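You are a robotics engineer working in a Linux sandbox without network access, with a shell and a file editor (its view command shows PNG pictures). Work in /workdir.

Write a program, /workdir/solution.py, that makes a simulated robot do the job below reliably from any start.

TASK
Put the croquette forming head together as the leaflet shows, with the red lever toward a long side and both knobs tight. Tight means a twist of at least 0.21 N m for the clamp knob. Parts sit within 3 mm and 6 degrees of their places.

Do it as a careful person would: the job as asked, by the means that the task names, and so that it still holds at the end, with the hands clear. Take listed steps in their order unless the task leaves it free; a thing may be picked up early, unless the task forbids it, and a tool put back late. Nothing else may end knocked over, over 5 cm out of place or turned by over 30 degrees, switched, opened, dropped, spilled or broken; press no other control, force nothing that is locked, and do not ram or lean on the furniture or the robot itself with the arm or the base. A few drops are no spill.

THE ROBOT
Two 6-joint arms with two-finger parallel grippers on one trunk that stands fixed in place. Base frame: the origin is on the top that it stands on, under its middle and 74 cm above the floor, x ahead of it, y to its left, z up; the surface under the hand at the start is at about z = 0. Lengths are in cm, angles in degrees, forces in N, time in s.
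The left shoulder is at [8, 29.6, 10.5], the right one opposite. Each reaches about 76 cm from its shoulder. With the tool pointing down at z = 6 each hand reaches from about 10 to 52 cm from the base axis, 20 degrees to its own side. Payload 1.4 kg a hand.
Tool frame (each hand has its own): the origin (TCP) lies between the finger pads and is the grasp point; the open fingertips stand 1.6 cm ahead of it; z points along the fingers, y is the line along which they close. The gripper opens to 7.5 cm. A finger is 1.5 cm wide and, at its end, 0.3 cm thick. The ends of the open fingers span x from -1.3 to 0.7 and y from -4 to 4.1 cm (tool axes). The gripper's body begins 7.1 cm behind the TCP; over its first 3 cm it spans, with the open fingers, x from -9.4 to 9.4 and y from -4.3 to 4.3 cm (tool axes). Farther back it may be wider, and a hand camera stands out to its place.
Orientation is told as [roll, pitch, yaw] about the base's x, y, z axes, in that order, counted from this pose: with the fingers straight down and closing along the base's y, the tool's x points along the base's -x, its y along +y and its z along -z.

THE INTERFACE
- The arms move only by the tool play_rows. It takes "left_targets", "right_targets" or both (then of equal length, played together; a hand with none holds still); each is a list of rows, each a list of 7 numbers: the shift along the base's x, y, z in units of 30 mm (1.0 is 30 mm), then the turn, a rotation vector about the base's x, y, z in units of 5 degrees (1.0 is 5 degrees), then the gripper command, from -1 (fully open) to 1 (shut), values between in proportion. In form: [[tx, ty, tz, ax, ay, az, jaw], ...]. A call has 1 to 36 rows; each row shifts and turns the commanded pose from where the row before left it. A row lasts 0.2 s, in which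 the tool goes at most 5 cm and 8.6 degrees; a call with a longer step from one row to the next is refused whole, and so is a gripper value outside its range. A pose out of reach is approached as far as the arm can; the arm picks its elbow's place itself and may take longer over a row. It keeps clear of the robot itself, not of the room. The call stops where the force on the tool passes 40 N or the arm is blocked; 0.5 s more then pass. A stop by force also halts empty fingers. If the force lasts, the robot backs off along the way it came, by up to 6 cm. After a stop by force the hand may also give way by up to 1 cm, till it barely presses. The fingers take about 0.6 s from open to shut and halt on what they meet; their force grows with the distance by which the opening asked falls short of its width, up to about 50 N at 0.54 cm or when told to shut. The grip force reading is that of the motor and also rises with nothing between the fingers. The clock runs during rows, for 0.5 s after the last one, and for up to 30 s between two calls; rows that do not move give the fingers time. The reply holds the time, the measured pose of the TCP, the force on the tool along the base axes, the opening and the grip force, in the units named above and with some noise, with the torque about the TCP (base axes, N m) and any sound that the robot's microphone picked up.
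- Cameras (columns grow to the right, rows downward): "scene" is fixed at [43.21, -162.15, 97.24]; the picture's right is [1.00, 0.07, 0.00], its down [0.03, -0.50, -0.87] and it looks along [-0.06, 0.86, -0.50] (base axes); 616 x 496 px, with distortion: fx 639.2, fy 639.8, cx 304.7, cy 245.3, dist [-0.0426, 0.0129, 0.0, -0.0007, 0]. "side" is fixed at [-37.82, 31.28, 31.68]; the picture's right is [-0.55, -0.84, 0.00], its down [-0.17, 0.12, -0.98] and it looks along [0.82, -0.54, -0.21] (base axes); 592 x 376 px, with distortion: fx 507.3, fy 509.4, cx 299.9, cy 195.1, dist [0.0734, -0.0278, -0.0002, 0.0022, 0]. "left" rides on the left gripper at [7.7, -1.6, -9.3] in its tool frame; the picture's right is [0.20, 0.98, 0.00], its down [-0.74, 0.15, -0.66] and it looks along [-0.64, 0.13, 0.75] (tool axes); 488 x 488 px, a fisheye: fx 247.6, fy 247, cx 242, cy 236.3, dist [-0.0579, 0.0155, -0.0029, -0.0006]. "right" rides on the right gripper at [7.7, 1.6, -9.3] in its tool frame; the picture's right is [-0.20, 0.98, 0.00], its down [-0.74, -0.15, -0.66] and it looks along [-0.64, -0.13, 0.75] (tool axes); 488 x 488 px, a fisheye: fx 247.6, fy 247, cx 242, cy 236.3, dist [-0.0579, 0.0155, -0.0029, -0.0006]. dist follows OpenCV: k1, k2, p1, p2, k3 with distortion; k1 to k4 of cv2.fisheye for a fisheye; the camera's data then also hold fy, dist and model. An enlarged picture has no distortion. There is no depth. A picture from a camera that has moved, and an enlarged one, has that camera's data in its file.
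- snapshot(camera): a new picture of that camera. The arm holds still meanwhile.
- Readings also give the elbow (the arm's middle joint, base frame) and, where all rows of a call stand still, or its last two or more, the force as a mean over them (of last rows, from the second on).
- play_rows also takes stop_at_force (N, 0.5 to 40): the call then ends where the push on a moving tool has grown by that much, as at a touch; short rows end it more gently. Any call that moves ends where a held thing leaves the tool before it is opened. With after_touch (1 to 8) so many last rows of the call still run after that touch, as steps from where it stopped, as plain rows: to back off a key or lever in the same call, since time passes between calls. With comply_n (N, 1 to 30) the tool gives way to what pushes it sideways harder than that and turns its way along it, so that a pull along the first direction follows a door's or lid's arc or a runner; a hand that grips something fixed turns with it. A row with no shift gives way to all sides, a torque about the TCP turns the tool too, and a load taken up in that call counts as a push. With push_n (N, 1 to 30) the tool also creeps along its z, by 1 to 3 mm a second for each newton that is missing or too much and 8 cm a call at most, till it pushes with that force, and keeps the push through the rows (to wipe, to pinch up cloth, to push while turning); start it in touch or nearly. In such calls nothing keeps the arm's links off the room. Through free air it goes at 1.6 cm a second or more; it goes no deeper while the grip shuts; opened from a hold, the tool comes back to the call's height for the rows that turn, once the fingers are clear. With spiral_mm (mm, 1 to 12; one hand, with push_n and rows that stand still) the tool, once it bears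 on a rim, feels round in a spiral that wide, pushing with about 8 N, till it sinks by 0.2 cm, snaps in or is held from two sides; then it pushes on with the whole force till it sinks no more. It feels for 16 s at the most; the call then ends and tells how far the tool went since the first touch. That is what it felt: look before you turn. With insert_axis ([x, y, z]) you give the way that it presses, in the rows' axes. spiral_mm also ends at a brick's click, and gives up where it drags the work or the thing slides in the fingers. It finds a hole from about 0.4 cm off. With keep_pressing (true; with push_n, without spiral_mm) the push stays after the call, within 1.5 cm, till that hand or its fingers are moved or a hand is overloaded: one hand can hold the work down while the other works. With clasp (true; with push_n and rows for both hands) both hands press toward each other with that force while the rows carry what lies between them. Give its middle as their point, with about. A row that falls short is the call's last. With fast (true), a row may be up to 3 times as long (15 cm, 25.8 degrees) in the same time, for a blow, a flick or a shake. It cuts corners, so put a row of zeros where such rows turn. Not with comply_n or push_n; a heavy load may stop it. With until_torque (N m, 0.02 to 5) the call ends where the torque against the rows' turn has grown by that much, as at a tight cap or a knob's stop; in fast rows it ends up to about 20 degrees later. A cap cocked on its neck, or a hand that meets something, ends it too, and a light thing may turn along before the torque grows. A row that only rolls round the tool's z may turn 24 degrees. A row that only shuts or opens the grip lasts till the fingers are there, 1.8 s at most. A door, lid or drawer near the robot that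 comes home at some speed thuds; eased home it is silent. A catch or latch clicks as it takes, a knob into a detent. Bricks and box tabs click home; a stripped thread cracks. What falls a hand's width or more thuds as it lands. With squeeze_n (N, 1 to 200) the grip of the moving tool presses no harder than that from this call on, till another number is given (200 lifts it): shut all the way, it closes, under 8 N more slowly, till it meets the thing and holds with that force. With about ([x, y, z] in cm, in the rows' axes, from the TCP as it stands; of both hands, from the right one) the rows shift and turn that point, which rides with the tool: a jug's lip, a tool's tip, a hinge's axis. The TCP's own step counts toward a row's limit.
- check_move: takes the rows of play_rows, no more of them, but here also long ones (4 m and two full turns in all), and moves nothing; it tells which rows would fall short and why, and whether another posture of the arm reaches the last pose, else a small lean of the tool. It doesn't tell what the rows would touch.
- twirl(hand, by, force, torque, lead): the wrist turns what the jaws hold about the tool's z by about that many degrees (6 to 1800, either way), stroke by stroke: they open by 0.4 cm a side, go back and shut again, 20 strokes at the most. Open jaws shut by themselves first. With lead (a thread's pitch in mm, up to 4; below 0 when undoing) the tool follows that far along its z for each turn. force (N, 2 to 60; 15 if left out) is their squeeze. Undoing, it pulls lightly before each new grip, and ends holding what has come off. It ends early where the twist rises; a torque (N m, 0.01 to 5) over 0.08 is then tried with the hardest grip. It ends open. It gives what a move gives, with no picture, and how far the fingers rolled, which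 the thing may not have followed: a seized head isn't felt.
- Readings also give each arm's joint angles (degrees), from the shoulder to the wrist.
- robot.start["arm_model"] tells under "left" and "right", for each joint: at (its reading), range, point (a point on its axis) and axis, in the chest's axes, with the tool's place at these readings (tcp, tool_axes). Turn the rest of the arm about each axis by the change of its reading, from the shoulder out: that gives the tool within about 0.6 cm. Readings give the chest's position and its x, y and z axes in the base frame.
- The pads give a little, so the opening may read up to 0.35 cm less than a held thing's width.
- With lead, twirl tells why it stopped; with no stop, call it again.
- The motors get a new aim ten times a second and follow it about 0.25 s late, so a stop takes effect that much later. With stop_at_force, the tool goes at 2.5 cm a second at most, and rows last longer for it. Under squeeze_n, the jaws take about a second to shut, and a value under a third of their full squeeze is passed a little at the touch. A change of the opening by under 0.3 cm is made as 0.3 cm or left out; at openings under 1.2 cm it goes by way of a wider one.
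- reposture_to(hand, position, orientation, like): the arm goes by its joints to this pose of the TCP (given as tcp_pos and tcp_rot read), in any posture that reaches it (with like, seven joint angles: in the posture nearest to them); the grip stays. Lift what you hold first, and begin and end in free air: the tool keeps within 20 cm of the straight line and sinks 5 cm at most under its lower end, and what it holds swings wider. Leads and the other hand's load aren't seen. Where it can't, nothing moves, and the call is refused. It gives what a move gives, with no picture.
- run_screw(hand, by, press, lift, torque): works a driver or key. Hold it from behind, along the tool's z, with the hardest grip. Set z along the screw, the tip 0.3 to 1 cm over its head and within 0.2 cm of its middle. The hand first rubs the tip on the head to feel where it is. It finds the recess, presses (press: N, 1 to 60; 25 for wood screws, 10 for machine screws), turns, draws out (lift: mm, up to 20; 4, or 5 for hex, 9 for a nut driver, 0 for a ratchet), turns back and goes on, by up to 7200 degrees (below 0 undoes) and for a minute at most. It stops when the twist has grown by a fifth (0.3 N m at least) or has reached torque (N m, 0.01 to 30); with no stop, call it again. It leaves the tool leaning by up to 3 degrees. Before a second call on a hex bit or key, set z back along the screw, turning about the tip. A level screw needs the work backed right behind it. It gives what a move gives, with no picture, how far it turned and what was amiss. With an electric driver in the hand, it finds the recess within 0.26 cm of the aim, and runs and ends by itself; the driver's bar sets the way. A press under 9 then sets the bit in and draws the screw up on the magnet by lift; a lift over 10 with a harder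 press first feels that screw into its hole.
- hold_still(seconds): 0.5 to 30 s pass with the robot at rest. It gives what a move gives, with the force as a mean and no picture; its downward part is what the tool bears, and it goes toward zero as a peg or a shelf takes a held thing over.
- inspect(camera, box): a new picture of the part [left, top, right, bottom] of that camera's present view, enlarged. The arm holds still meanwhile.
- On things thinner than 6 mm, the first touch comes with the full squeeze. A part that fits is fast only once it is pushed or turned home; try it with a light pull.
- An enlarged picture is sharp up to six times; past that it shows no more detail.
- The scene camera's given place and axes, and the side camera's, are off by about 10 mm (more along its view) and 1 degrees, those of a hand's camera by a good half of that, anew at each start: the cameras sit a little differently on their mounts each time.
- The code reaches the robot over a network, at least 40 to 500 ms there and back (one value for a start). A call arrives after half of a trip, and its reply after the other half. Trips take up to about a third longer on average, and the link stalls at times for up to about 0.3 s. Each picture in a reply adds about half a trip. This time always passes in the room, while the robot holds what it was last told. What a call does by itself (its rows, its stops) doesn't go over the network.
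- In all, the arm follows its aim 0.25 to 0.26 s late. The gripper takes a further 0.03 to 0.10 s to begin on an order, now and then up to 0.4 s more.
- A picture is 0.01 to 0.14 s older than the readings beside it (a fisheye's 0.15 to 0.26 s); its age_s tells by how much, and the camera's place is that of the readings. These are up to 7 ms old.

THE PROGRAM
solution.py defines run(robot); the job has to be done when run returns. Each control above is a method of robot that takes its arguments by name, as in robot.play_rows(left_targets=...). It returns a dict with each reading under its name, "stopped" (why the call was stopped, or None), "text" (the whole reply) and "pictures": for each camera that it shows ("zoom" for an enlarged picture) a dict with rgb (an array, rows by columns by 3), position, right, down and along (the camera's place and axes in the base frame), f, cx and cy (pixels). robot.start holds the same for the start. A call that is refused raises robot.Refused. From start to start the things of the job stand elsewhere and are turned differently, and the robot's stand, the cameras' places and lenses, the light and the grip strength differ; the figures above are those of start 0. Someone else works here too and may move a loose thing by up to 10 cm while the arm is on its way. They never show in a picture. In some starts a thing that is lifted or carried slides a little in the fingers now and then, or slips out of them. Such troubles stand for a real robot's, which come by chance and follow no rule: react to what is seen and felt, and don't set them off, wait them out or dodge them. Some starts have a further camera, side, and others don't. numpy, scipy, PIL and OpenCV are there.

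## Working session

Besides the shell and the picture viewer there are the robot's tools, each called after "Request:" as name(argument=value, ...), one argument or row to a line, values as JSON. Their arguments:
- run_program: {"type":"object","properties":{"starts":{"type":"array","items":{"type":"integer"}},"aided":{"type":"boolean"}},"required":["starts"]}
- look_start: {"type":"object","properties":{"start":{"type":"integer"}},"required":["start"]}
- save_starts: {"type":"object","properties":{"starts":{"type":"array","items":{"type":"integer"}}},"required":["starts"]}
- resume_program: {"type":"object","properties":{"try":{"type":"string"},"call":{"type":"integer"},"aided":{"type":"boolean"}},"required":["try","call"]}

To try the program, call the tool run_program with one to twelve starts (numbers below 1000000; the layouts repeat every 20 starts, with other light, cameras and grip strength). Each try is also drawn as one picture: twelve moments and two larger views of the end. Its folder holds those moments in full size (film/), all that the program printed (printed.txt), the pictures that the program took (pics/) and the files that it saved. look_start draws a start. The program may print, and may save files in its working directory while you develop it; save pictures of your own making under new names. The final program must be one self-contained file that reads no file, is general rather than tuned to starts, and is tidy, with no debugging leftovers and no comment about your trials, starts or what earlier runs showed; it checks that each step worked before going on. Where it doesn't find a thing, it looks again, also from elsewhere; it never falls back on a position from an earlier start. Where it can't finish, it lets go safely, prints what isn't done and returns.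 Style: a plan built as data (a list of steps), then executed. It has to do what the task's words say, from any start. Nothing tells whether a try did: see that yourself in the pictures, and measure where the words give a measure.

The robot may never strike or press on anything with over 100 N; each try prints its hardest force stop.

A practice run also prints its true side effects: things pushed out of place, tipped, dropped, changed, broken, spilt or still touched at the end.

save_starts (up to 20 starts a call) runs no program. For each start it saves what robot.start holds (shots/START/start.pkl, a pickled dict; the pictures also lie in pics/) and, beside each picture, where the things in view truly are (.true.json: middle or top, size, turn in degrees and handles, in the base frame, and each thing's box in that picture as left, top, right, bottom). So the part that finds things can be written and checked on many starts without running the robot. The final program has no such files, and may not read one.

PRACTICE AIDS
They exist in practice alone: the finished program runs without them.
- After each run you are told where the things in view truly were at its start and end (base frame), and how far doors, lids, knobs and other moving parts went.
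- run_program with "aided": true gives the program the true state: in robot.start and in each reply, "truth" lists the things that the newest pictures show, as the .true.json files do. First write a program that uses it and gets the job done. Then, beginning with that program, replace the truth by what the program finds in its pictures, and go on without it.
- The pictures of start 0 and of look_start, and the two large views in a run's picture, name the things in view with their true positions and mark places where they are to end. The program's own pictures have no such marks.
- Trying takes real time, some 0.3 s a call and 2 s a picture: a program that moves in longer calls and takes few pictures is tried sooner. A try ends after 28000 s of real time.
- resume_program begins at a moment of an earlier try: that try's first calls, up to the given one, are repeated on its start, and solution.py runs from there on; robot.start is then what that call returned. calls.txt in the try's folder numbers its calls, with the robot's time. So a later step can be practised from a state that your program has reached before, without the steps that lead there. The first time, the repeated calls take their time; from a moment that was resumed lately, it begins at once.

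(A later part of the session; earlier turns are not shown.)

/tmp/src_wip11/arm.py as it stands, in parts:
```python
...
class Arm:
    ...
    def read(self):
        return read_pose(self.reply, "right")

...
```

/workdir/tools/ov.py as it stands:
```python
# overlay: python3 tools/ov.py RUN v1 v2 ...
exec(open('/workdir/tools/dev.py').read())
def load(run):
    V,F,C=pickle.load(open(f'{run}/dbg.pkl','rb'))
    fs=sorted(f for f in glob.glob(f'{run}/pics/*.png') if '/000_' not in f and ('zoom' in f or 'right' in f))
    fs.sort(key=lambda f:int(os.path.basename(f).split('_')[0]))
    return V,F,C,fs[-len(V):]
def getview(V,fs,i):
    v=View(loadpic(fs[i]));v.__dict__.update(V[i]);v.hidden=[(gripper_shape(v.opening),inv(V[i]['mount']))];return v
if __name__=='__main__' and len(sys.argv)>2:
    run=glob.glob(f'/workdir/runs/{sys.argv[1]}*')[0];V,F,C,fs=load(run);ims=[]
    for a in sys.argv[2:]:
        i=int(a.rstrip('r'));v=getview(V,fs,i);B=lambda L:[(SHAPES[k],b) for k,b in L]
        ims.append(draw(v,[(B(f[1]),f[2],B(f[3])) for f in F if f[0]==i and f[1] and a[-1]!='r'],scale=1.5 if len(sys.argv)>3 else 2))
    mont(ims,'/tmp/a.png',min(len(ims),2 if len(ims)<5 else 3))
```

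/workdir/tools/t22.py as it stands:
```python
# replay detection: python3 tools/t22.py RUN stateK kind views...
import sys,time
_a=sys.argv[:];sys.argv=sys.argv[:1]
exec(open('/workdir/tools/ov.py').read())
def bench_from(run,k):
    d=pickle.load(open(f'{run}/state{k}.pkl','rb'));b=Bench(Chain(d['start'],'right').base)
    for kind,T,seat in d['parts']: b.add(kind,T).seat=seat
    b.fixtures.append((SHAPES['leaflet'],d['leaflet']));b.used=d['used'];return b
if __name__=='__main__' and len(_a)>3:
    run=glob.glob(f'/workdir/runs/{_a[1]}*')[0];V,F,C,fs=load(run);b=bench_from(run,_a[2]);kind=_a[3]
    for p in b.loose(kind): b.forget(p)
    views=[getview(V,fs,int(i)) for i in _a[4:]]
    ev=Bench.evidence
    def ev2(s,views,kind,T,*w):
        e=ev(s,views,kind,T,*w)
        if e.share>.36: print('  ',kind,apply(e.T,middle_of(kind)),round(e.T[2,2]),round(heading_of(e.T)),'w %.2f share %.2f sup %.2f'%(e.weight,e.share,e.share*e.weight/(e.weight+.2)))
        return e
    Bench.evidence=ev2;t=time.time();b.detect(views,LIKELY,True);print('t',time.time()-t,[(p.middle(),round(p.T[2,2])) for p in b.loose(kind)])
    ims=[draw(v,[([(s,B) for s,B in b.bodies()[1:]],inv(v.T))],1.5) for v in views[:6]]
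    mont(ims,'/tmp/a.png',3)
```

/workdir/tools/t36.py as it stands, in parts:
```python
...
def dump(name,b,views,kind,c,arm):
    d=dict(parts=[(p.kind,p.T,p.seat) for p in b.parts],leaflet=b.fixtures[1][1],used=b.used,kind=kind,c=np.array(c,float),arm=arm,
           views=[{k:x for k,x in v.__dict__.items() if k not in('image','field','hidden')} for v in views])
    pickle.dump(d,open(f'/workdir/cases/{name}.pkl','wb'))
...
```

```bash
cd /workdir; cat tools/t37.py; cat tools/t36.py; cat tools/dev.py; cat tools/t27.py; cat src/shapes.py
```

```text
# sprawl finder: t37.py CASE
import sys,time
_b=sys.argv[:];sys.argv=sys.argv[:1]
exec(open('/workdir/tools/t22.py').read())
def case(name):
    d=pickle.load(open(f'/workdir/cases/{name}.pkl','rb'))
    class R: start=d['arm']['start']
    arm=Arm(R);arm.offsets,arm.mount=d['arm']['offsets'],d['arm']['mount'];b=Bench(arm.chain.base)
    for kind,T,seat in d['parts']: b.add(kind,T).seat=seat
    b.fixtures.append((SHAPES['leaflet'],d['leaflet']));b.used=d['used']
    views=[]
    for x in d['views']:
        v=mkview(x);v.hidden=[(gripper_shape(v.opening),inv(arm.mount))];views.append(v)
    return arm,b,views,d['kind'],d['c']
def show_grasp(arm,b,g,fn,T=None):
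    T=g.part.T@g.hand if T is None else T;H=apply(T,hand_points(round(g.grip.width+PICK_GAP,1)));c=T[:3,3]*(1,1,0)
    y=unit(T[:3,1]*(1,1,0));x=cross(y,UP);ims=[]
    for u,v in ((x,y),(x,UP),(y,UP)):
        im=np.full((440,440,3),255,np.uint8);o=220 if v is not UP else 420
        if v is UP: cv2.line(im,(0,420),(440,420),(0,160,0))
        for P,col in [(p.points(),(255,0,0) if p is g.part else (150,150,150)) for p in b.parts]+[(H,(0,0,255))]:
            for p in P-c: cv2.circle(im,(int(220+20*p@u),int(o-20*p@v)),int(col[2]==255),col,-1)
        ims.append(Image.fromarray(im))
    mont(ims,fn,3)
def describe(kind,T): return '%s up %s tilt %.0f minz %.2f'%(apply(T,middle_of(kind)).round(1),T[:3,2].round(2),np.degrees(np.arccos(T[2,2].clip(-1,1))),apply(T,SHAPES[kind].points)[:,2].min())
if __name__=='__main__' and len(_b)>1:
    arm,b,views,kind,c=case(_b[1])
    def worth(v):
        q=apply(inv(v.T),c); return np.linalg.norm(q)**2/max(q[2],1e-3)
    near=sorted(views,key=worth)[:6] if len(views)>8 else views
    ev=Bench.evidence;out=[]
    def ev2(s,views,kind,T,*w):
        e=ev(s,views,kind,T,*w);out.append((e.share,describe(kind,T)+' w %.1f'%e.weight,T));return e
    Bench.evidence=ev2
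    t=time.time();T=find_askew(near,b,kind,c);print('find %.0fs'%(time.time()-t),T is not None and describe(kind,T))
    for k,o in sorted(enumerate(out),key=lambda o:-o[1][0])[:5]: print('  ',k,'%.2f'%o[0],o[1])
    mont([draw(v,[([(SHAPES[kind],max(out,key=lambda o:o[0])[2] if T is None else T)],inv(v.T))],1.0) for v in near],'/tmp/%s.png'%_b[1],4)
    if T is not None:
        pickle.dump(T,open('/tmp/%s.T'%_b[1],'wb'))
        part=b.add(kind,T);t=time.time();g=rescuing_grasp(arm,b,part);print('grasp %.0fs'%(time.time()-t),g.cost)
        if g is not NO_GRASP: print(g.grip.width,'z',(T@g.hand)[:3,2],'y',(T@g.hand)[:3,1],'q',np.degrees(arm.joints(T@g.hand)).round());show_grasp(arm,b,g,'/tmp/%s_g.png'%_b[1])
        if g is not NO_GRASP:
            h=Hand(arm,b);h.note_held(part,g.grip,inv(g.hand));arm.grip=lambda *a,**k:0;arm.opening=lambda:1.0;h.lift_clear=lambda r:0
            h.set_down=lambda U:(print('down',describe(kind,U),'z',(U@g.hand)[:3,2],'y',(U@g.hand)[:3,1],'q',np.degrees(arm.joints(U@g.hand)).round()),setattr(part,'T',U),show_grasp(arm,b,g,'/tmp/%s_d.png'%_b[1]))
            t=time.time();h.free();print('%.0fs'%(time.time()-t))
# builds sprawl cases -> /workdir/cases/*.pkl
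import sys;sys.argv=sys.argv[:1]
exec(open('/workdir/tools/t22.py').read())
os.makedirs('/workdir/cases',exist_ok=True)
def dump(name,b,views,kind,c,arm):
    d=dict(parts=[(p.kind,p.T,p.seat) for p in b.parts],leaflet=b.fixtures[1][1],used=b.used,kind=kind,c=np.array(c,float),arm=arm,
           views=[{k:x for k,x in v.__dict__.items() if k not in('image','field','hidden')} for v in views])
    pickle.dump(d,open(f'/workdir/cases/{name}.pkl','wb'))
def from_dev(r,k,kind,n0,n1,c):
    run=glob.glob(f'/workdir/runs/{r}*')[0];V,F,C,fs=load(run);b=bench_from(run,k);c=np.r_[c,0];d=pickle.load(open(f'{run}/state{k}.pkl','rb'))
    for p in b.loose(kind):
        if kind!='jaw' or np.linalg.norm(p.middle()-c)<9: b.forget(p)
    views=[getview(V,fs,i) for i,d_ in enumerate(V) if n0<=d_['n']<=n1 and d_['fisheye'] is not None]
    dump(r,b,views,kind,c,dict(start=d['start'],offsets=d['offsets'],mount=d['mount']))
from_dev('032_start99',4,'jaw',158,198,(42.7,3.4))
from_dev('032_start55',6,'ring',230,270,(45,-26))
run='/workdir/runs/033_start104'
class R: start=pickle.load(open('/workdir/shots/104/start.pkl','rb'))
fs=[f for f in sorted(glob.glob(run+'/pics/*.png')) if '/000_' not in f];it=iter(fs)
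arm=Arm(R);bench=Bench(arm.chain.base);sc=Scout(arm,bench);op=[0.6]
def mk(f):
    v=View(loadpic(f));v.joints=arm.chain.inverse(v.read@inv(arm.given_mount));v.opening=op[0];return arm.place_camera(v)
arm.look=lambda box=None: mk(next(it))
def go(T,opening=0.6): op[0]=opening
sc.go=go
sc.survey();print(bench.missing(),np.degrees(arm.offsets))
for k,p in enumerate(bench.loose('jaw')): p.seat=PLAN[k].seats[0]
views=[mk(f) for f in fs if 274<=int(os.path.basename(f)[:3])<=317]
bench.put_plate(bench.plate.T)
for p in bench.loose('ring'): bench.forget(p)
dump('033_start104',bench,views,'ring',(54,-36,0),dict(start={k:x for k,x in R.start.items() if k!='pictures'}|{'pictures':{'right':R.start['pictures']['right']}},offsets=arm.offsets,mount=arm.mount))
mont([draw(v,[(bench.bodies()[1:],inv(v.T))],1.5) for v in views[:4]],'/tmp/a.png',2)
import json,pickle,glob,sys,os
sys.path.insert(0,'/workdir/tools')
for _f in ['kin','shapes','see','find','arm','bench','grasp','plan','scout','hand','sprawl','job']: exec(open(f'/workdir/src/{_f}.py').read())
from PIL import Image
from mont import mont
np.set_printoptions(precision=3,suppress=True,linewidth=200)
def loadpic(fn):
    c=json.load(open(fn.replace('.png','.json')));c['rgb']=np.array(Image.open(fn).convert('RGB'));return c
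def truth(s):
    th={}
    for f in glob.glob(f'/workdir/shots/{s%20}/pics/*.true.json'):
        for t in json.load(open(f))['things']: th[(t['name'],tuple(t['centre']))]=t
    return list(th.values())
def draw(view,items,scale=2,im=None):
    im=cv2.resize(view.rgb,None,fx=scale,fy=scale,interpolation=cv2.INTER_CUBIC) if im is None else im
    for k,(bodies,X,*rest) in enumerate(items):
        e=Edges(view,bodies,X,rest[0] if rest else (),most=900)
        if len(e.P)==0: continue
        for u in (view.project(apply(X,e.P))+.5)*scale-.5:
            cv2.circle(im,(int(round(u[0]*16)),int(round(u[1]*16))),10,[(255,0,0),(0,255,255),(255,0,255),(0,255,0)][k%4],-1,cv2.LINE_AA,4)
    return Image.fromarray(im)
I4=np.eye(4)
KIND={'forming head plate':'plate','iris jaw':'jaw','drive ring':'ring','bridge plate':'bridge','spacer sleeve':'sleeve','clamp knob':'knob','dough nozzle':'nozzle','filling tube':'tube'}
def true_pose(t):
    k=KIND[t['name']];T=flat(*t['centre'][:2],t['yaw'])
    return T@flat(*{'jaw':(-3.0,-.85),'ring':(0,2.15)}.get(k,(0,0)))
def mkview(d):
    v=View.__new__(View);v.__dict__.update(d);v.image=cv2.GaussianBlur(((v.rgb.astype(np.float32)+8)/128)**GAMMA,(0,0),.7);v.field=(None,None);v.hidden=[];return v
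def mkarm(model,chest,given):
    a=Arm.__new__(Arm);a.chain=Chain({'arm_model':model,'chest position':chest},'right');a.given_mount=a.mount=given;a.offsets=np.zeros(6);return a
# crops around a point in the views from call n on: t27.py RUN n x y
exec(open('/workdir/tools/ov.py').read().split("if __name__")[0])
run=glob.glob(f'/workdir/runs/{sys.argv[1]}*')[0];V,F,C,fs=load(run);n0=int(sys.argv[2]);p=np.array([float(sys.argv[3]),float(sys.argv[4]),2.0])
c=[]
for i,d in enumerate(V):
    if d['n']<n0: continue
    v=getview(V,fs,i);q=apply(inv(v.T),p[None]);uv=v.project(q)[0]
    if v.shows(uv[None],12)[0] and q[0,2]>0: c.append((np.linalg.norm(q),i,uv,v))
c.sort(key=lambda t:t[0]);ims=[]
for dist,i,uv,v in c[:12]:
    h=int(v.fx*7/dist) if hasattr(v,'fx') else 70
    im=Image.fromarray(v.rgb).crop((int(uv[0]-h),int(uv[1]-h),int(uv[0]+h),int(uv[1]+h))).resize((300,300),Image.BICUBIC);ims.append(im);print(i,V[i]['n'],round(dist,1))
mont(ims,'/tmp/a.png',4)


# ---------------------------------------------------------------- part models (cm)

def arc(cx, cy, r, a0=0.0, a1=360.0, step=0.1):
    n = max(4, int(abs(np.radians(a1 - a0)) * r / step), int(abs(a1 - a0) / 10))
    a = np.radians(np.linspace(a0, a1, n + 1))
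    return np.c_[cx + r * np.cos(a), cy + r * np.sin(a)]


def resample(loop, step=0.1):
    """Evenly spaced points and unit tangents of a closed outline."""
    loop = np.vstack([loop, loop[:1]])
    seg = np.diff(loop, axis=0)
    length = np.hypot(*seg.T)
    keep = length > 1e-9
    first, seg, length = loop[:-1][keep], seg[keep], length[keep]
    ends = np.cumsum(length)
    n = max(24, int(ends[-1] / step))
    s = (np.arange(n) + 0.5) * ends[-1] / n
    i = np.searchsorted(ends, s)
    along = seg[i] / length[i, None]
    return first[i] + along * (s - ends[i] + length[i])[:, None], along


class Slab:
    """An outline with round holes, extruded from z0 to z1."""

    CELL = 0.04

    def __init__(self, outline, holes, z0, z1):
        self.z0, self.z1, self.holes, self.depth = z0, z1, holes, None
        self.outline = outline
        self.middle = (outline.min(0) + outline.max(0)) / 2
        self.radius = np.hypot(*(outline - self.middle).T).max()

    def tiers(self):
        """Outlines, each with the height that the body has within it."""
        return [(self.z1, self.outline)]

    def inside(self, xy):
        """How deep points lie within the outline (negative outside)."""
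        half = self.radius + 1.0
        if self.depth is None:
            n = int(2 * half / self.CELL) + 1
            mask = np.zeros((n, n), np.uint8)
            for loop, filled in [(self.outline, 1)] + [(arc(*hole), 0) for hole in self.holes]:
                cells = np.round((loop - self.middle + half) / self.CELL * 16).astype(np.int32)
                cv2.fillPoly(mask, [cells], filled, shift=4)
            self.depth = (cv2.distanceTransform(mask, cv2.DIST_L2, 5) - 1.0
                          - cv2.distanceTransform(1 - mask, cv2.DIST_L2, 5)) * self.CELL
        ij = np.clip(((xy - self.middle + half) / self.CELL + 0.5).astype(int), 0, len(self.depth) - 1)
        return self.depth[ij[..., 1], ij[..., 0]]

    def blocks(self, P, eye, grow):
        """Which sight lines from the points P to the eye pass through the slab."""
        d = eye - P
        dz = np.where(np.abs(d[:, 2]) < 1e-6, 1e-6, d[:, 2])
        ta, tb = (self.z0 - grow - P[:, 2]) / dz, (self.z1 + grow - P[:, 2]) / dz
        o, e = P[:, :2] - self.middle, d[:, :2]
        a, b = (e * e).sum(1) + 1e-9, (o * e).sum(1)
        disc = b * b - a * ((o * o).sum(1) - (self.radius + grow) ** 2)
        root = np.sqrt(np.maximum(disc, 0))
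        t0 = np.maximum(np.maximum(np.minimum(ta, tb), (-b - root) / a), 0)
        t1 = np.minimum(np.minimum(np.maximum(ta, tb), (-b + root) / a), 1)
        hit = (disc > 0) & (t1 > t0)
        i = np.nonzero(hit)[0]
        if len(i):
            t = t0[i, None] + (t1 - t0)[i, None] * np.linspace(0, 1, 9)
            hit[i] = (self.inside(P[i, None, :2] + t[..., None] * e[i, None]) > -grow).any(1)
        return hit


class Solid:
    """The convex hull of some points."""

    def __init__(self, points):
        self.points, self.planes = points, ConvexHull(points).equations

    def tiers(self):
        z = self.points[:, 2]
        chords = np.linspace(self.points[:, None], self.points[None], 60).reshape(-1, 3)
        return [(level + 1.0, cv2.convexHull(chords[chords[:, 2] >= level, :2].astype(np.float32))[:, 0])
                for level in np.arange(z.min(), z.max() - 0.5, 1.0)]

    def blocks(self, P, eye, grow):
        at_point = P @ self.planes[:, :3].T + self.planes[:, 3] - grow
        at_eye = self.planes[:, :3] @ eye + self.planes[:, 3] - grow
        t = at_point / (at_point - at_eye + 1e-9)
        enters = np.where(at_point > 0, np.where(at_eye > 0, 2, t), 0).max(1)
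        return enters < np.where(at_eye > 0, t, 1).min(1)


class Shape:
    """A part as edges to look for in pictures and slabs that hide them."""

    def __init__(self):
        self.points, self.tangents = np.zeros((0, 3)), np.zeros((0, 3))
        self.posts, self.slabs = [], []

    def rim(self, loop, z):
        p, t = resample(loop)
        self.points = np.vstack([self.points, np.c_[p, np.full(len(p), z)]])
        self.tangents = np.vstack([self.tangents, np.c_[t, np.zeros(len(t))]])
        return self

    def line(self, corners, step=0.1):
        for a, b in zip(corners[:-1], corners[1:]):
            n = max(1, int(np.linalg.norm(b - a) / step))
            self.points = np.vstack([self.points, a + (b - a) * (np.arange(n)[:, None] + 0.5) / n])
            self.tangents = np.vstack([self.tangents, np.tile(unit(b - a), (n, 1))])
        return self

    def slab(self, outline, holes, z0, z1, corners=()):
        self.slabs.append(Slab(outline, holes, z0, z1))
        for loop in [outline] + [arc(*h) for h in holes]:
            self.rim(loop, z0)
            self.rim(loop, z1)
        self.posts += [(x, y, 0.0, z0, z1) for x, y in corners]
        return self

    def post(self, x, y, r, z0, z1, bevel=0.0, bore=0.0, mouth=0.0, foot=True):
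        """An upright cylinder with a bevelled top and, optionally, a countersunk bore."""
        self.slabs.append(Slab(arc(x, y, r), [(x, y, bore + mouth)] if bore else [], z0, z1 - bevel))
        self.posts.append((x, y, r, z0, z1 - bevel))
        self.rim(arc(x, y, r), z1 - bevel)
        if foot:
            self.rim(arc(x, y, r), z0)
        if bevel:
            self.slabs.append(Slab(arc(x, y, r - bevel / 2), [(x, y, bore + mouth)] if bore else [], z0, z1))
            self.rim(arc(x, y, r - bevel), z1)
        if bore:
            self.rim(arc(x, y, bore + mouth), z1)
        if mouth:
            self.rim(arc(x, y, bore), z1 - mouth)
        return self

    def edges(self, eye):
        """Edge points and tangents, with the posts' outlines as seen from the eye."""
        P, T = [self.points], [self.tangents]
        for x, y, r, z0, z1 in self.posts:
            n = max(3, int((z1 - z0) / 0.1))
            z = z0 + (z1 - z0) * (np.arange(n) + 1.0) / (n + 1)
            reach = np.hypot(eye[0] - x, eye[1] - y)
            if reach < 1.5 * r:
                continue
            toward, spread = np.arctan2(eye[1] - y, eye[0] - x), np.arccos(r / reach)
            for a in (toward + spread, toward - spread)[:2 if r else 1]:
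                P.append(np.c_[np.full(n, x + r * np.cos(a)), np.full(n, y + r * np.sin(a)), z])
                T.append(np.tile(UP, (n, 1)))
        return np.vstack(P), np.vstack(T)

    def blocks(self, P, eye, grow):
        hit = np.zeros(len(P), bool)
        for slab in self.slabs:
            hit |= slab.blocks(P, eye, grow)
        return hit


# Each part's frame has its origin on its underside; a jaw's origin is where the plate's middle will be.
PLATE_TOP, STUD_X, STUD_TOP, PIN_TOP = 1.6, 7.84, 7.28, 2.71
PIN = np.array([4.695, 0.577, 0.0])
PEG = np.array([2.905, 1.112, 0.0])
JAW_TOP, RING_TOP, SLEEVE_TOP, BRIDGE_TOP, KNOB_TOP, NOZZLE_TOP, TUBE_TOP = 1.4, 0.6, 3.2, 1.0, 1.8, 3.4, 4.4
SPIGOT, SHANK, LEVER = 0.9, 3.0, 8.6
JAW_TIP = np.array([0.152, 1.16])
SIXTHS = [about_z(60 * k) for k in range(6)]


def plate_shape():
    quadrants = ((1, 1, 0), (-1, 1, 90), (-1, -1, 180), (1, -1, 270))
    outline = np.vstack([arc(x * 7.91, y * 4.905, 1.58, a, a + 90) for x, y, a in quadrants])
    plate = Shape().slab(outline, [(0, 0, 1.56)], 0.48, PLATE_TOP)
    for R in SIXTHS:
        plate.post(*(R @ PIN)[:2], 0.295, PLATE_TOP, PIN_TOP, bevel=0.11)
    for x in (STUD_X, -STUD_X):
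        plate.post(x, 0, 0.385, PLATE_TOP, STUD_TOP, bevel=0.06)
    return plate


def jaw_shape():
    sector = np.vstack([JAW_TIP, arc(0, 0, 5.802, -19.15, 39.2)])
    jaw = Shape().slab(sector, [(*PIN[:2], 0.375)], 0.02, JAW_TOP - 0.015, corners=sector[[0, 1, -1]])
    return jaw.post(*PEG[:2], 0.6, JAW_TOP - 0.015, 3.0, bevel=0.15, foot=False)


def ring_shape():
    outline = np.vstack([arc(0, 0, 5.585, -77.5, 257.5), arc(0, -8.7, 1.21, 180, 360)])
    holes = [(0, 0, 1.495)] + [(*(R @ [2.891, 1.112, 0])[:2], 0.755) for R in SIXTHS]
    return Shape().slab(outline, holes, 0, RING_TOP).post(0, -LEVER, 0.895, RING_TOP, 3.4, bevel=0.2)


def bridge_shape():
    outline = np.vstack([arc(7.8, 0, 1.571, -81, 81), [[0.23, 2.768], [-0.23, 2.768]],
                         arc(-7.8, 0, 1.571, 99, 261), [[-0.23, -2.768], [0.23, -2.768]]])
    return Shape().slab(outline, [(0, 0, 1.576), (7.8, 0, 0.49), (-7.8, 0, 0.49)], 0.03, BRIDGE_TOP - 0.01)


def stepped_shape(head, foot, shoulder, top, bore, mouth=0.0):
    """A bored cylinder of radius head on a narrower one of radius foot."""
    shape = Shape().post(0, 0, head, shoulder, top, bore=bore, mouth=mouth)
    return shape.post(0, 0, foot, 0.07, shoulder).rim(arc(0, 0, bore), 0.07)


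def leaflet_shape():
    """The leaflet on its leaning stand, with the lines between its drawings."""
    def on_board(x, up):
        return np.array([x, up * np.sin(np.radians(27.3)), up * np.cos(np.radians(27.3))])

    leaflet = Shape().line([on_board(-21, 29.6), on_board(-21, 0), on_board(21, 0), on_board(21, 29.6)], 0.4)
    for up in (9.6, 18.1, 26.5):
        leaflet.line([on_board(-20, up), on_board(20, up)], 1.0)
    for x in (-10, 0, 10):
        leaflet.line([on_board(x, 1), on_board(x, 26.5)], 1.0)
    corners = [p for x in (-21, 21) for p in (on_board(x, 0), on_board(x, 29.6), (x, 19.3, 0))]
    leaflet.slabs.append(Solid(np.array(corners)))
    return leaflet


SHAPES = {
    "leaflet": leaflet_shape(),
    "plate": plate_shape(),
    "jaw": jaw_shape(),
    "ring": ring_shape(),
    "sleeve": Shape().post(0, 0, 0.89, 0.03, SLEEVE_TOP - 0.02, bore=0.45, mouth=0.1),
    "bridge": bridge_shape(),
    "knob": Shape().post(0, 0, 1.472, 0.38, KNOB_TOP, bore=0.455).post(0, 0, 1.05, 0, 0.38).rim(arc(0, 0, 0.43), 0.03),
    "nozzle": stepped_shape(1.985, 1.49, SPIGOT + 0.02, NOZZLE_TOP - 0.01, bore=0.855, mouth=0.145),
    "tube": stepped_shape(1.185, 0.8, SHANK + 0.01, TUBE_TOP - 0.01, bore=0.505),
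}

# Cross sections of a finger from its tip up: front z, x and outer y; back z, x and outer y; inner y.
FINGER = np.array([[1.6, 0.5, 0.28, 1.6, -0.53, 0.17, 0.0], [1.27, 0.52, 0.335, 1.0, -1.07, 0.27, -0.02],
                   [-1.16, 0.536, 0.76, -0.63, -2.61, 0.8, 0.05], [-3.2, 0.556, 1.6, -3.17, -4.86, 1.7, 0.21],
                   [-4.6, 0.6, 2.15, -4.1, -7.0, 2.2, 0.3], [-6.0, 0.6, 2.3, -4.6, -9.3, 2.3, 0.35]])
FINGER_TIP, FULL_OPENING = 1.6, 7.5


def box_corners(xs, ys, zs):
    return np.array([(x, y, z) for x in xs for y in ys for z in zs], float)


def stands_shape(base):
    """The robot's own column and the feet of its arms; base is where one arm stands."""
    stands = Shape().post(0, 0, 5.0, 0, 4.5).post(0, 0, 3.2, 0, 45)
    for y in (base[1], -base[1]):
        foot = box_corners((0.5, 9), (y - 10, y + 10), (0,))[[0, 1, 3, 2], :2]
        stands.post(base[0], y, 5.2, 0, 22).slab(foot, [], 0, 0.6)
    return stands


def finger_corners(opening):
    """Per finger and section: the front inner, front outer, back outer and back inner corner (tool frame)."""
    one = np.array([[(xf, yi, zf), (xf, yf, zf), (xb, yb, zb), (xb, yi, zb)] for zf, xf, yf, zb, xb, yb, yi in FINGER])
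    one[..., 1] += opening / 2
    return one, one * [1, -1, 1]


def gripper_shape(opening):
    """The gripper as what it hides from the hand's camera."""
    shape = Shape()
    for finger in finger_corners(opening):
        shape.slabs += [Solid(finger[i:i + 2].reshape(-1, 3)) for i in range(len(FINGER) - 1)]
    shape.slabs.append(Solid(box_corners((-9.3, 1.4), (-6.3, 6.3), (-22, -6.0))))
    return shape


def finger_outline(opening):
    """The edges of the open fingers that stand out against the table."""
    shape = Shape()
    for finger in finger_corners(opening):
        shape.line(np.vstack([finger[3::-1, 1], finger[0, 0], finger[:4, 3]]), 0.04)
    return shape


def patch(a, b, c, step=0.55):
    """Points that fill the parallelogram with the corner a and its neighbours b and c."""
    a, b, c = (np.asarray(v, float) for v in (a, b, c))
    s, t = (np.linspace(0, 1, 2 + int(np.linalg.norm(v - a) / step)) for v in (b, c))
    return (a + s[:, None, None] * (b - a) + t[:, None] * (c - a)).reshape(-1, 3)


@lru_cache(maxsize=None)
def hand_points(opening):
    """Points on those sides of the fingers, gripper, camera and wrist that could touch things (tool frame)."""
    points = []
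    for finger in finger_corners(opening):
        for low, high in zip(finger[:-1], finger[1:]):
            for corners in np.linspace(low, high, 2 + int(np.abs(high - low).max() / 0.45)):
                for a, b in zip(corners, np.roll(corners, -1, axis=0)):
                    points.append(np.linspace(a, b, 2 + int(np.abs(a - b).max() / 0.9)))
    half = max(4.4, opening / 2 + 2.6)
    points.append(patch((-9.4, -half, -6.2), (1.4, -half, -6.2), (-9.4, half, -6.2), 0.8))
    points.append(patch((1.4, -half, -6.2), (1.4, -half, -9.0), (1.4, half, -6.2), 0.8))
    camera = [(6.2, -8.9), (9.3, -8.9), (10.1, -10.1), (10.1, -12.5)]
    for (x0, z0), (x1, z1) in zip(camera[:-1], camera[1:]):
        points.append(patch((x0, -0.6, z0), (x1, -0.6, z1), (x0, 3.8, z0), 0.8))
    for z in (-13.0, -20.0):
        wrist = arc(-4.4, 0, 7.0, step=1.0)
        points.append(np.c_[wrist, np.full(len(wrist), z)])
    return np.vstack(points)
```

```bash
cd /workdir; for s in 38 42; do echo == $s; grep -vE "   fit|settle|MISS|level|lower|  insert|  check|cand|REPLATE|AGAIN" runs/035_start$s/log.txt | cut -c1-200 | tail -n +20 | head -90; done
```

```text
== 38
  52  259   pick jaw cost 0.2 az/r [-21.    16.94] q [-30. -12. 138.  57.  87.  26.] lean 0
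  64  295   picked w 1.04 hold vs plan [-0.    0.1   0.09 -0.04  0.05 -0.49]
  75  323 STEP 1 jaw 2 on its pin 
  75  324   pick jaw cost 0.3 az/r [45.72 25.98] q [ 47.  12. 114.  57.  87. -12.] lean 0
  87  344   picked w 1.04 hold vs plan [ 0.1  -0.06 -0.07 -0.03 -0.12  0.6 ]
  89  349 DROPPED jaw at [ 38.05 -24.43  12.03] plate [ 40.41 -22.82]
  90  350 TROUBLE jaw 2 on its pin: dropped
  91  351   FORGET jaw [ 37.34 -24.38   8.58]
  96  360 SEARCH [ 37.97 -24.44  11.84]
 130  438 SEARCHED ['jaw']
 146  497 ASKEW jaw near [ 37.34 -24.38   8.58] 8 views -> [ 32.6 -26.    3.1] up [ 0.01 -0.01 -1.  ] tilt 179 minz 0.09
 146  497   part jaw [ 32.58 -26.03] -25 -1.0
 146  498   FORGET jaw [ 32.58 -26.03   3.08]
 146  498 TROUBLE jaw 2 on its pin: the hand cannot get at the jaw
 150  514 SEARCH [ 33.88 -25.15  15.22]
 184  584 SEARCHED ['jaw']
 198  631 ASKEW jaw near [ 32.58 -26.03   3.08] 7 views -> [ 32.6 -26.    3. ] up [ 0.04 -0.01 -1.  ] tilt 178 minz 0.00
 198  631   part jaw [ 32.62 -26.03] 49 -1.0
 198  632   FORGET jaw [ 32.62 -26.03   3.  ]
 198  632 TROUBLE jaw 2 on its pin: the hand cannot get at the jaw
 202  646 SEARCH [ 29.29 -26.57  15.51]
 234  726 SEARCHED ['jaw']
 248  772 ASKEW jaw near [ 32.62 -26.03   3.  ] 7 views -> [ 32.6 -26.    3. ] up [ 0.04 -0.01 -1.  ] tilt 178 minz -0.03
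 248  772   part jaw [ 32.64 -26.03] 46 -1.0
 248  773   FORGET jaw [ 32.64 -26.03   2.96]
 248  773 TROUBLE jaw 2 on its pin: the hand cannot get at the jaw
 252  791 SEARCH [ 29.35 -26.58  15.48]
 286  865 SEARCHED ['jaw']
 300  932 ASKEW jaw near [ 32.64 -26.03   2.96] 7 views -> [ 32.6 -26.    3. ] up [ 0.04 -0.01 -1.  ] tilt 178 minz -0.02
 300  932   part jaw [ 32.64 -26.05] 54 -1.0
 300  932   FORGET jaw [ 32.64 -26.05   2.97]
 300  932 TROUBLE jaw 2 on its pin: the hand cannot get at the jaw
 304  950 SEARCH [ 29.32 -26.43  15.56]
 338 1023 SEARCHED ['jaw']
 352 1075 ASKEW jaw near [ 32.64 -26.05   2.97] 7 views -> [ 32.6 -26.1   2.9] up [ 0.04 -0.01 -1.  ] tilt 178 minz -0.05
 352 1075   part jaw [ 32.64 -26.06] 62 -1.0
 352 1076   FORGET jaw [ 32.64 -26.06   2.95]
 352 1076 TROUBLE jaw 2 on its pin: the hand cannot get at the jaw
 356 1089 SEARCH [ 29.39 -26.7   15.34]
 388 1158 SEARCHED ['jaw']
 402 1196 ASKEW jaw near [ 32.64 -26.06   2.95] 7 views -> [ 32.6 -26.    3. ] up [ 0.04 -0.01 -1.  ] tilt 178 minz -0.04
 402 1196   part jaw [ 32.64 -26.05] 51 -1.0
 402 1196   FORGET jaw [ 32.64 -26.05   2.96]
 402 1196 TROUBLE jaw 2 on its pin: the hand cannot get at the jaw
 406 1208 SEARCH [ 29.25 -26.69  15.55]
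 440 1273 SEARCHED ['jaw']
 454 1318 ASKEW jaw near [ 32.64 -26.05   2.96] 7 views -> [ 32.6 -26.    3. ] up [ 0.04 -0.01 -1.  ] tilt 178 minz -0.04
 454 1318   part jaw [ 32.63 -26.03] 44 -1.0
 454 1319   FORGET jaw [ 32.63 -26.03   2.96]
 454 1319 TROUBLE jaw 2 on its pin: the hand cannot get at the jaw
 458 1332 SEARCH [ 29.27 -26.61  15.49]
 492 1393 SEARCHED ['jaw']
 506 1446 ASKEW jaw near [ 32.63 -26.03   2.96] 7 views -> [ 32.6 -26.1   3. ] up [ 0.03 -0.01 -1.  ] tilt 178 minz -0.02
 506 1446   part jaw [ 32.63 -26.06] 47 -1.0
 506 1446   FORGET jaw [ 32.63 -26.06   2.98]
 506 1446 TROUBLE jaw 2 on its pin: the hand cannot get at the jaw
 507 1457 TROUBLE Not done: jaw 2 on its pin; jaw 3 on its pin; jaw 4 on its pin; jaw 5 on its pin; jaw 6 on its pin; drive ring over the pegs
 507 1457 TROUBLE calls 507 time 1457 cpu 221 MB 468
== 42
  52  260   pick jaw cost 0.2 az/r [70.57 38.19] q [ 73.  37.  77.  64.  91. -27.] lean 0
  64  295   picked w 1.05 hold vs plan [ 0.08  0.1  -0.09  0.04 -0.58 -0.43]
  66  307   SLID? [-0.  0.  0.  0. -0. -0.]
  75  331 STEP 1 jaw 2 on its pin 
  75  339   pick jaw cost 0.9 az/r [65.11 12.79] q [ 56. -19. 142.  56.  91.  30.] lean 0
  87  363   picked w 1.05 hold vs plan [ 0.07 -0.14 -0.01 -0.85 -0.22 -0.07]
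  89  368 DROPPED jaw at [ 33.13 -14.33  11.51] plate [ 37.04 -13.43]
  90  368 TROUBLE jaw 2 on its pin: dropped
  91  369   FORGET jaw [ 32.52 -14.16   8.27]
  96  380 SEARCH [ 33.15 -14.31  11.49]
 102  393   part jaw [ 23.77 -13.13] -145 1.0
 102  393 SEARCHED []
 102  393 JAWCHECK
 104  399   pick jaw cost 0.7 az/r [43.51 24.5 ] q [ 51.   4. 122.  52.  91. -59.] lean 0
 118  425   picked w 1.05 hold vs plan [-0.01 -0.04  0.08  0.36 -0.21 -0.48]
 129  454 STEP 2 jaw 3 on its pin 
 129  457   pick jaw cost 0.8 az/r [53.86 47.58] q [ 55.  46.  61.  58.  88. -12.] lean 14
 141  480   picked w 1.05 hold vs plan [-0.   -0.07  0.13  0.11  0.    0.01]
 145  497   SLID? [ 0.  0.  0. -0. -0. -0.]
 152  515 STEP 3 jaw 4 on its pin 
 152  516   pick jaw cost 0.2 az/r [55.44 36.95] q [ 61.  29.  90.  60.  91. -51.] lean 0
 164  539   picked w 1.05 hold vs plan [-0.05 -0.07  0.06  0.1   0.11 -0.13]
 166  542 DROPPED jaw at [31.19 -4.3  13.52] plate [ 37.15 -13.48]
 167  543 TROUBLE jaw 4 on its pin: dropped
 168  544   FORGET jaw [31.81 -4.37 10.38]
 173  553 SEARCH [31.2  -4.31 13.52]
 179  565   part jaw [27.63 -0.24] 35 1.0
 179  565 SEARCHED []
 179  565 JAWCHECK
 183  572   pick jaw cost 0.4 az/r [53.99 36.79] q [ 61.  27.  93.  59.  91. -63.] lean 0
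 194  595   picked w 1.05 hold vs plan [-0.02 -0.08  0.06  0.27 -0.39 -0.25]
 207  633 STEP 4 jaw 5 on its pin 
 207  634   pick jaw cost 0.5 az/r [60.84 25.34] q [ 69.   4. 121.  52.  91. -50.] lean 0
 220  655   picked w 1.05 hold vs plan [-0.02 -0.02  0.09 -0.45  0.48  0.04]
 231  684 STEP 5 jaw 6 on its pin 
 231  685   pick jaw cost 0.8 az/r [69.49 47.86] q [ 69.  45.  62.  60.  82. -37.] lean 14
 243  705   picked w 1.05 hold vs plan [-0.08  0.    0.15 -0.19 -0.25  0.58]
 245  709 DROPPED jaw at [36.92 -9.32 12.88] plate [ 36.92 -13.42]
 246  710 TROUBLE jaw 6 on its pin: dropped
 247  710   FORGET jaw [37.45 -8.67  9.82]
 252  719 SEARCH [36.9  -9.34 12.9 ]
 258  729   part jaw [32.5  -0.54] 63 1.0
 258  729 SEARCHED []
 258  729 JAWCHECK
 264  738   pick jaw cost 0.7 az/r [48.02 39.63] q [48. 25. 95. 44. 91.  1.] lean 14
 275  769   picked w 1.05 hold vs plan [-0.03  0.06  0.14  0.23  0.06 -0.83]
 288  810 STEP 6 drive ring over the pegs 
 288  810   pick ring cost 0.9 az/r [ 4.95 51.39] q [ 1. 49. 59. 50. 89. -3.] lean 20
 300  835   picked w 4.16 hold vs plan [-0.06 -0.03 -0.1  -0.76  0.53  0.29]
 302  842 DROPPED ring at [ 36.67 -16.82  10.51] plate [ 37.01 -13.36]
 303  842 TROUBLE drive ring over the pegs: dropped
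 304  843   FORGET ring [ 36.95 -13.41   8.59]
 309  852 SEARCH [ 36.7  -16.87  10.35]
 343  929 SEARCHED ['ring']
 359 1003 ASKEW ring near [ 36.95 -13.41   8.59] 8 views -> False
 375 1088 ASKEW ring near [ 37.14 -13.32   0.  ] 8 views -> [ 50.5 -29.1   5.8] up [ 0.39 -0.39  0.83] tilt 34 minz 0.54
 375 1088   part ring [ 50.45 -29.13] 64 0.8
 375 1089   SNATCH cost 1.9 width 4.2 z [ 0.23 -0.16 -0.96] y [0.67 0.74 0.04] q [-3. 28. 81. 55. 99. 39.]
 379 1107   FORGET ring [ 50.41 -29.11   5.63]
 379 1107 TROUBLE drive ring over the pegs: the ring is not where it was
 384 1116 SEARCH [ 46.27 -30.57  13.43]
 418 1196 SEARCHED ['ring']
 434 1258 ASKEW ring near [ 50.41 -29.11   5.63] 8 views -> False
 450 1311 ASKEW ring near [ 37.13 -13.31   0.  ] 8 views -> False
 450 1311 JAWCHECK
 450 1311 SEARCH [ 37.13 -13.31   0.  ]
 482 1380 SEARCHED ['ring']
 482 1380 TROUBLE drive ring over the pegs: no ring was found
 486 1388 SEARCH [17.01 13.58 11.61]
 520 1454 SEARCHED ['ring']
 536 1516 ASKEW ring near [ 50.41 -29.11   5.63] 8 views -> False
 552 1582 ASKEW ring near [ 37.25 -13.54   0.  ] 8 views -> False
 552 1582 JAWCHECK
 552 1582 SEARCH [ 37.25 -13.54   0.  ]
 586 1665 SEARCHED ['ring']
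 586 1665 TROUBLE drive ring over the pegs: no ring was found
 590 1676 SEARCH [21.12 12.2  12.03]
 622 1737 SEARCHED ['ring']
 638 1790 ASKEW ring near [ 50.41 -29.11   5.63] 8 views -> False
 654 1850 ASKEW ring near [ 37.22 -13.54   0.  ] 8 views -> False
 654 1850 JAWCHECK
 654 1850 SEARCH [ 37.22 -13.54   0.  ]
 688 1923 SEARCHED ['ring']
 688 1923 TROUBLE drive ring over the pegs: no ring was found
 692 1931 SEARCH [25.63 10.25 11.94]
 726 2110 SEARCHED ['ring']
 742 2281 ASKEW ring near [ 50.41 -29.11   5.63] 8 views -> False
 758 2376 ASKEW ring near [ 37.11 -13.35   0.  ] 8 views -> False
 758 2376 JAWCHECK
 758 2376 SEARCH [ 37.11 -13.35   0.  ]
```

```bash
cd /workdir; cat > tools/t38.py <<'E'
# converts dev-run case dumps: t38.py RUN n  -> cases/RUN_n.pkl
import sys;_c=sys.argv[:];sys.argv=sys.argv[:1]
exec(open('/workdir/tools/t22.py').read())
run=glob.glob(f'/workdir/runs/{_c[1]}*')[0];V,F,C,fs=load(run)
for n in _c[2:]:
    d=pickle.load(open(f'{run}/case{n}.pkl','rb'))
    st=pickle.load(open(sorted(glob.glob(f'{run}/state*.pkl'))[0],'rb'))
    d['arm']['start']=st['start']
    d['views']=[{k:x for k,x in getview(V,fs,i).__dict__.items() if k not in('image','field','hidden')} for i in d['ids']]
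    pickle.dump(d,open(f'/workdir/cases/{_c[1]}_{n}.pkl','wb'))
E
python3 tools/t38.py 035_start34 315; python3 tools/t38.py 035_start35 392 213; python3 tools/t38.py 035_start38 146; python3 tools/t38.py 035_start42 359 375; ls cases; (python3 tools/t37.py 035_start34_315; python3 tools/t37.py 035_start35_392) > /tmp/o1 2>&1 &  (python3 tools/t37.py 035_start38_146; python3 tools/t37.py 035_start42_359) > /tmp/o2 2>&1; wait; cat /tmp/o1 /tmp/o2
```

```text
032_start55.pkl
032_start99.pkl
033_start104.pkl
035_start34_315.pkl
035_start35_213.pkl
035_start35_392.pkl
035_start38_146.pkl
035_start42_359.pkl
035_start42_375.pkl
find 18s [45.6 -6.2  0.9] up [0.33 0.25 0.91] tilt 25 minz 0.04
   11 0.76 [45.6 -6.2  0.9] up [0.33 0.25 0.91] tilt 25 minz 0.04 w 7.9
   0 0.75 [45.6 -6.2  0.9] up [0.33 0.25 0.91] tilt 24 minz 0.04 w 7.9
   19 0.62 [45.9 -6.   0.2] up [0.13 0.14 0.98] tilt 11 minz -0.21 w 7.6
   6 0.61 [46.7 -5.2  1.9] up [-0.35 -0.27 -0.9 ] tilt 154 minz -1.17 w 8.0
   17 0.61 [46.7 -5.2  1.9] up [-0.35 -0.27 -0.9 ] tilt 154 minz -1.17 w 8.0
grasp 0s inf
find 16s [ 37.7 -15.6   2.6] up [ 0.15 -0.05 -0.99] tilt 171 minz -0.42
   7 0.74 [ 37.7 -15.6   2.6] up [ 0.15 -0.05 -0.99] tilt 171 minz -0.42 w 7.9
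   1 0.74 [ 37.7 -15.6   2.6] up [ 0.15 -0.05 -0.99] tilt 171 minz -0.42 w 7.9
   4 0.74 [ 37.7 -15.6   2.6] up [ 0.15 -0.05 -0.99] tilt 171 minz -0.43 w 7.9
   0 0.74 [ 37.7 -15.6   2.6] up [ 0.15 -0.05 -0.99] tilt 171 minz -0.43 w 7.9
   9 0.42 [ 36.6 -15.9   2.9] up [ 0.23 -0.11 -0.97] tilt 165 minz -0.23 w 8.0
grasp 0s inf
find 19s [ 32.6 -26.    3.1] up [ 0.01 -0.01 -1.  ] tilt 179 minz 0.09
   1 0.80 [ 32.6 -26.    3.1] up [ 0.01 -0.01 -1.  ] tilt 179 minz 0.09 w 8.0
   3 0.80 [ 32.6 -26.    3.1] up [ 0.01 -0.01 -1.  ] tilt 179 minz 0.09 w 8.0
   0 0.80 [ 32.6 -26.    3.1] up [ 0.01 -0.01 -1.  ] tilt 179 minz 0.09 w 8.0
   11 0.80 [ 32.6 -26.    3.1] up [ 0.01 -0.01 -1.  ] tilt 179 minz 0.09 w 8.0
   14 0.80 [ 32.6 -26.    3.1] up [ 0.01 -0.01 -1.  ] tilt 179 minz 0.09 w 8.0
grasp 0s inf
find 18s False
   15 0.62 [ 50.8 -27.7   6.3] up [ 0.39 -0.39  0.83] tilt 34 minz 3.18 w 3.5
   14 0.61 [ 48.6 -29.2   6.6] up [ 0.39 -0.39  0.83] tilt 33 minz 3.52 w 3.7
   0 0.59 [ 51.3 -27.4   6.9] up [ 0.31 -0.34  0.89] tilt 27 minz 4.36 w 3.5
   18 0.58 [ 48.  -26.    9.1] up [ 0.39 -0.39  0.83] tilt 34 minz 5.98 w 4.7
   19 0.58 [ 49.  -28.8   6.6] up [ 0.39 -0.39  0.83] tilt 34 minz 3.50 w 4.0
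```

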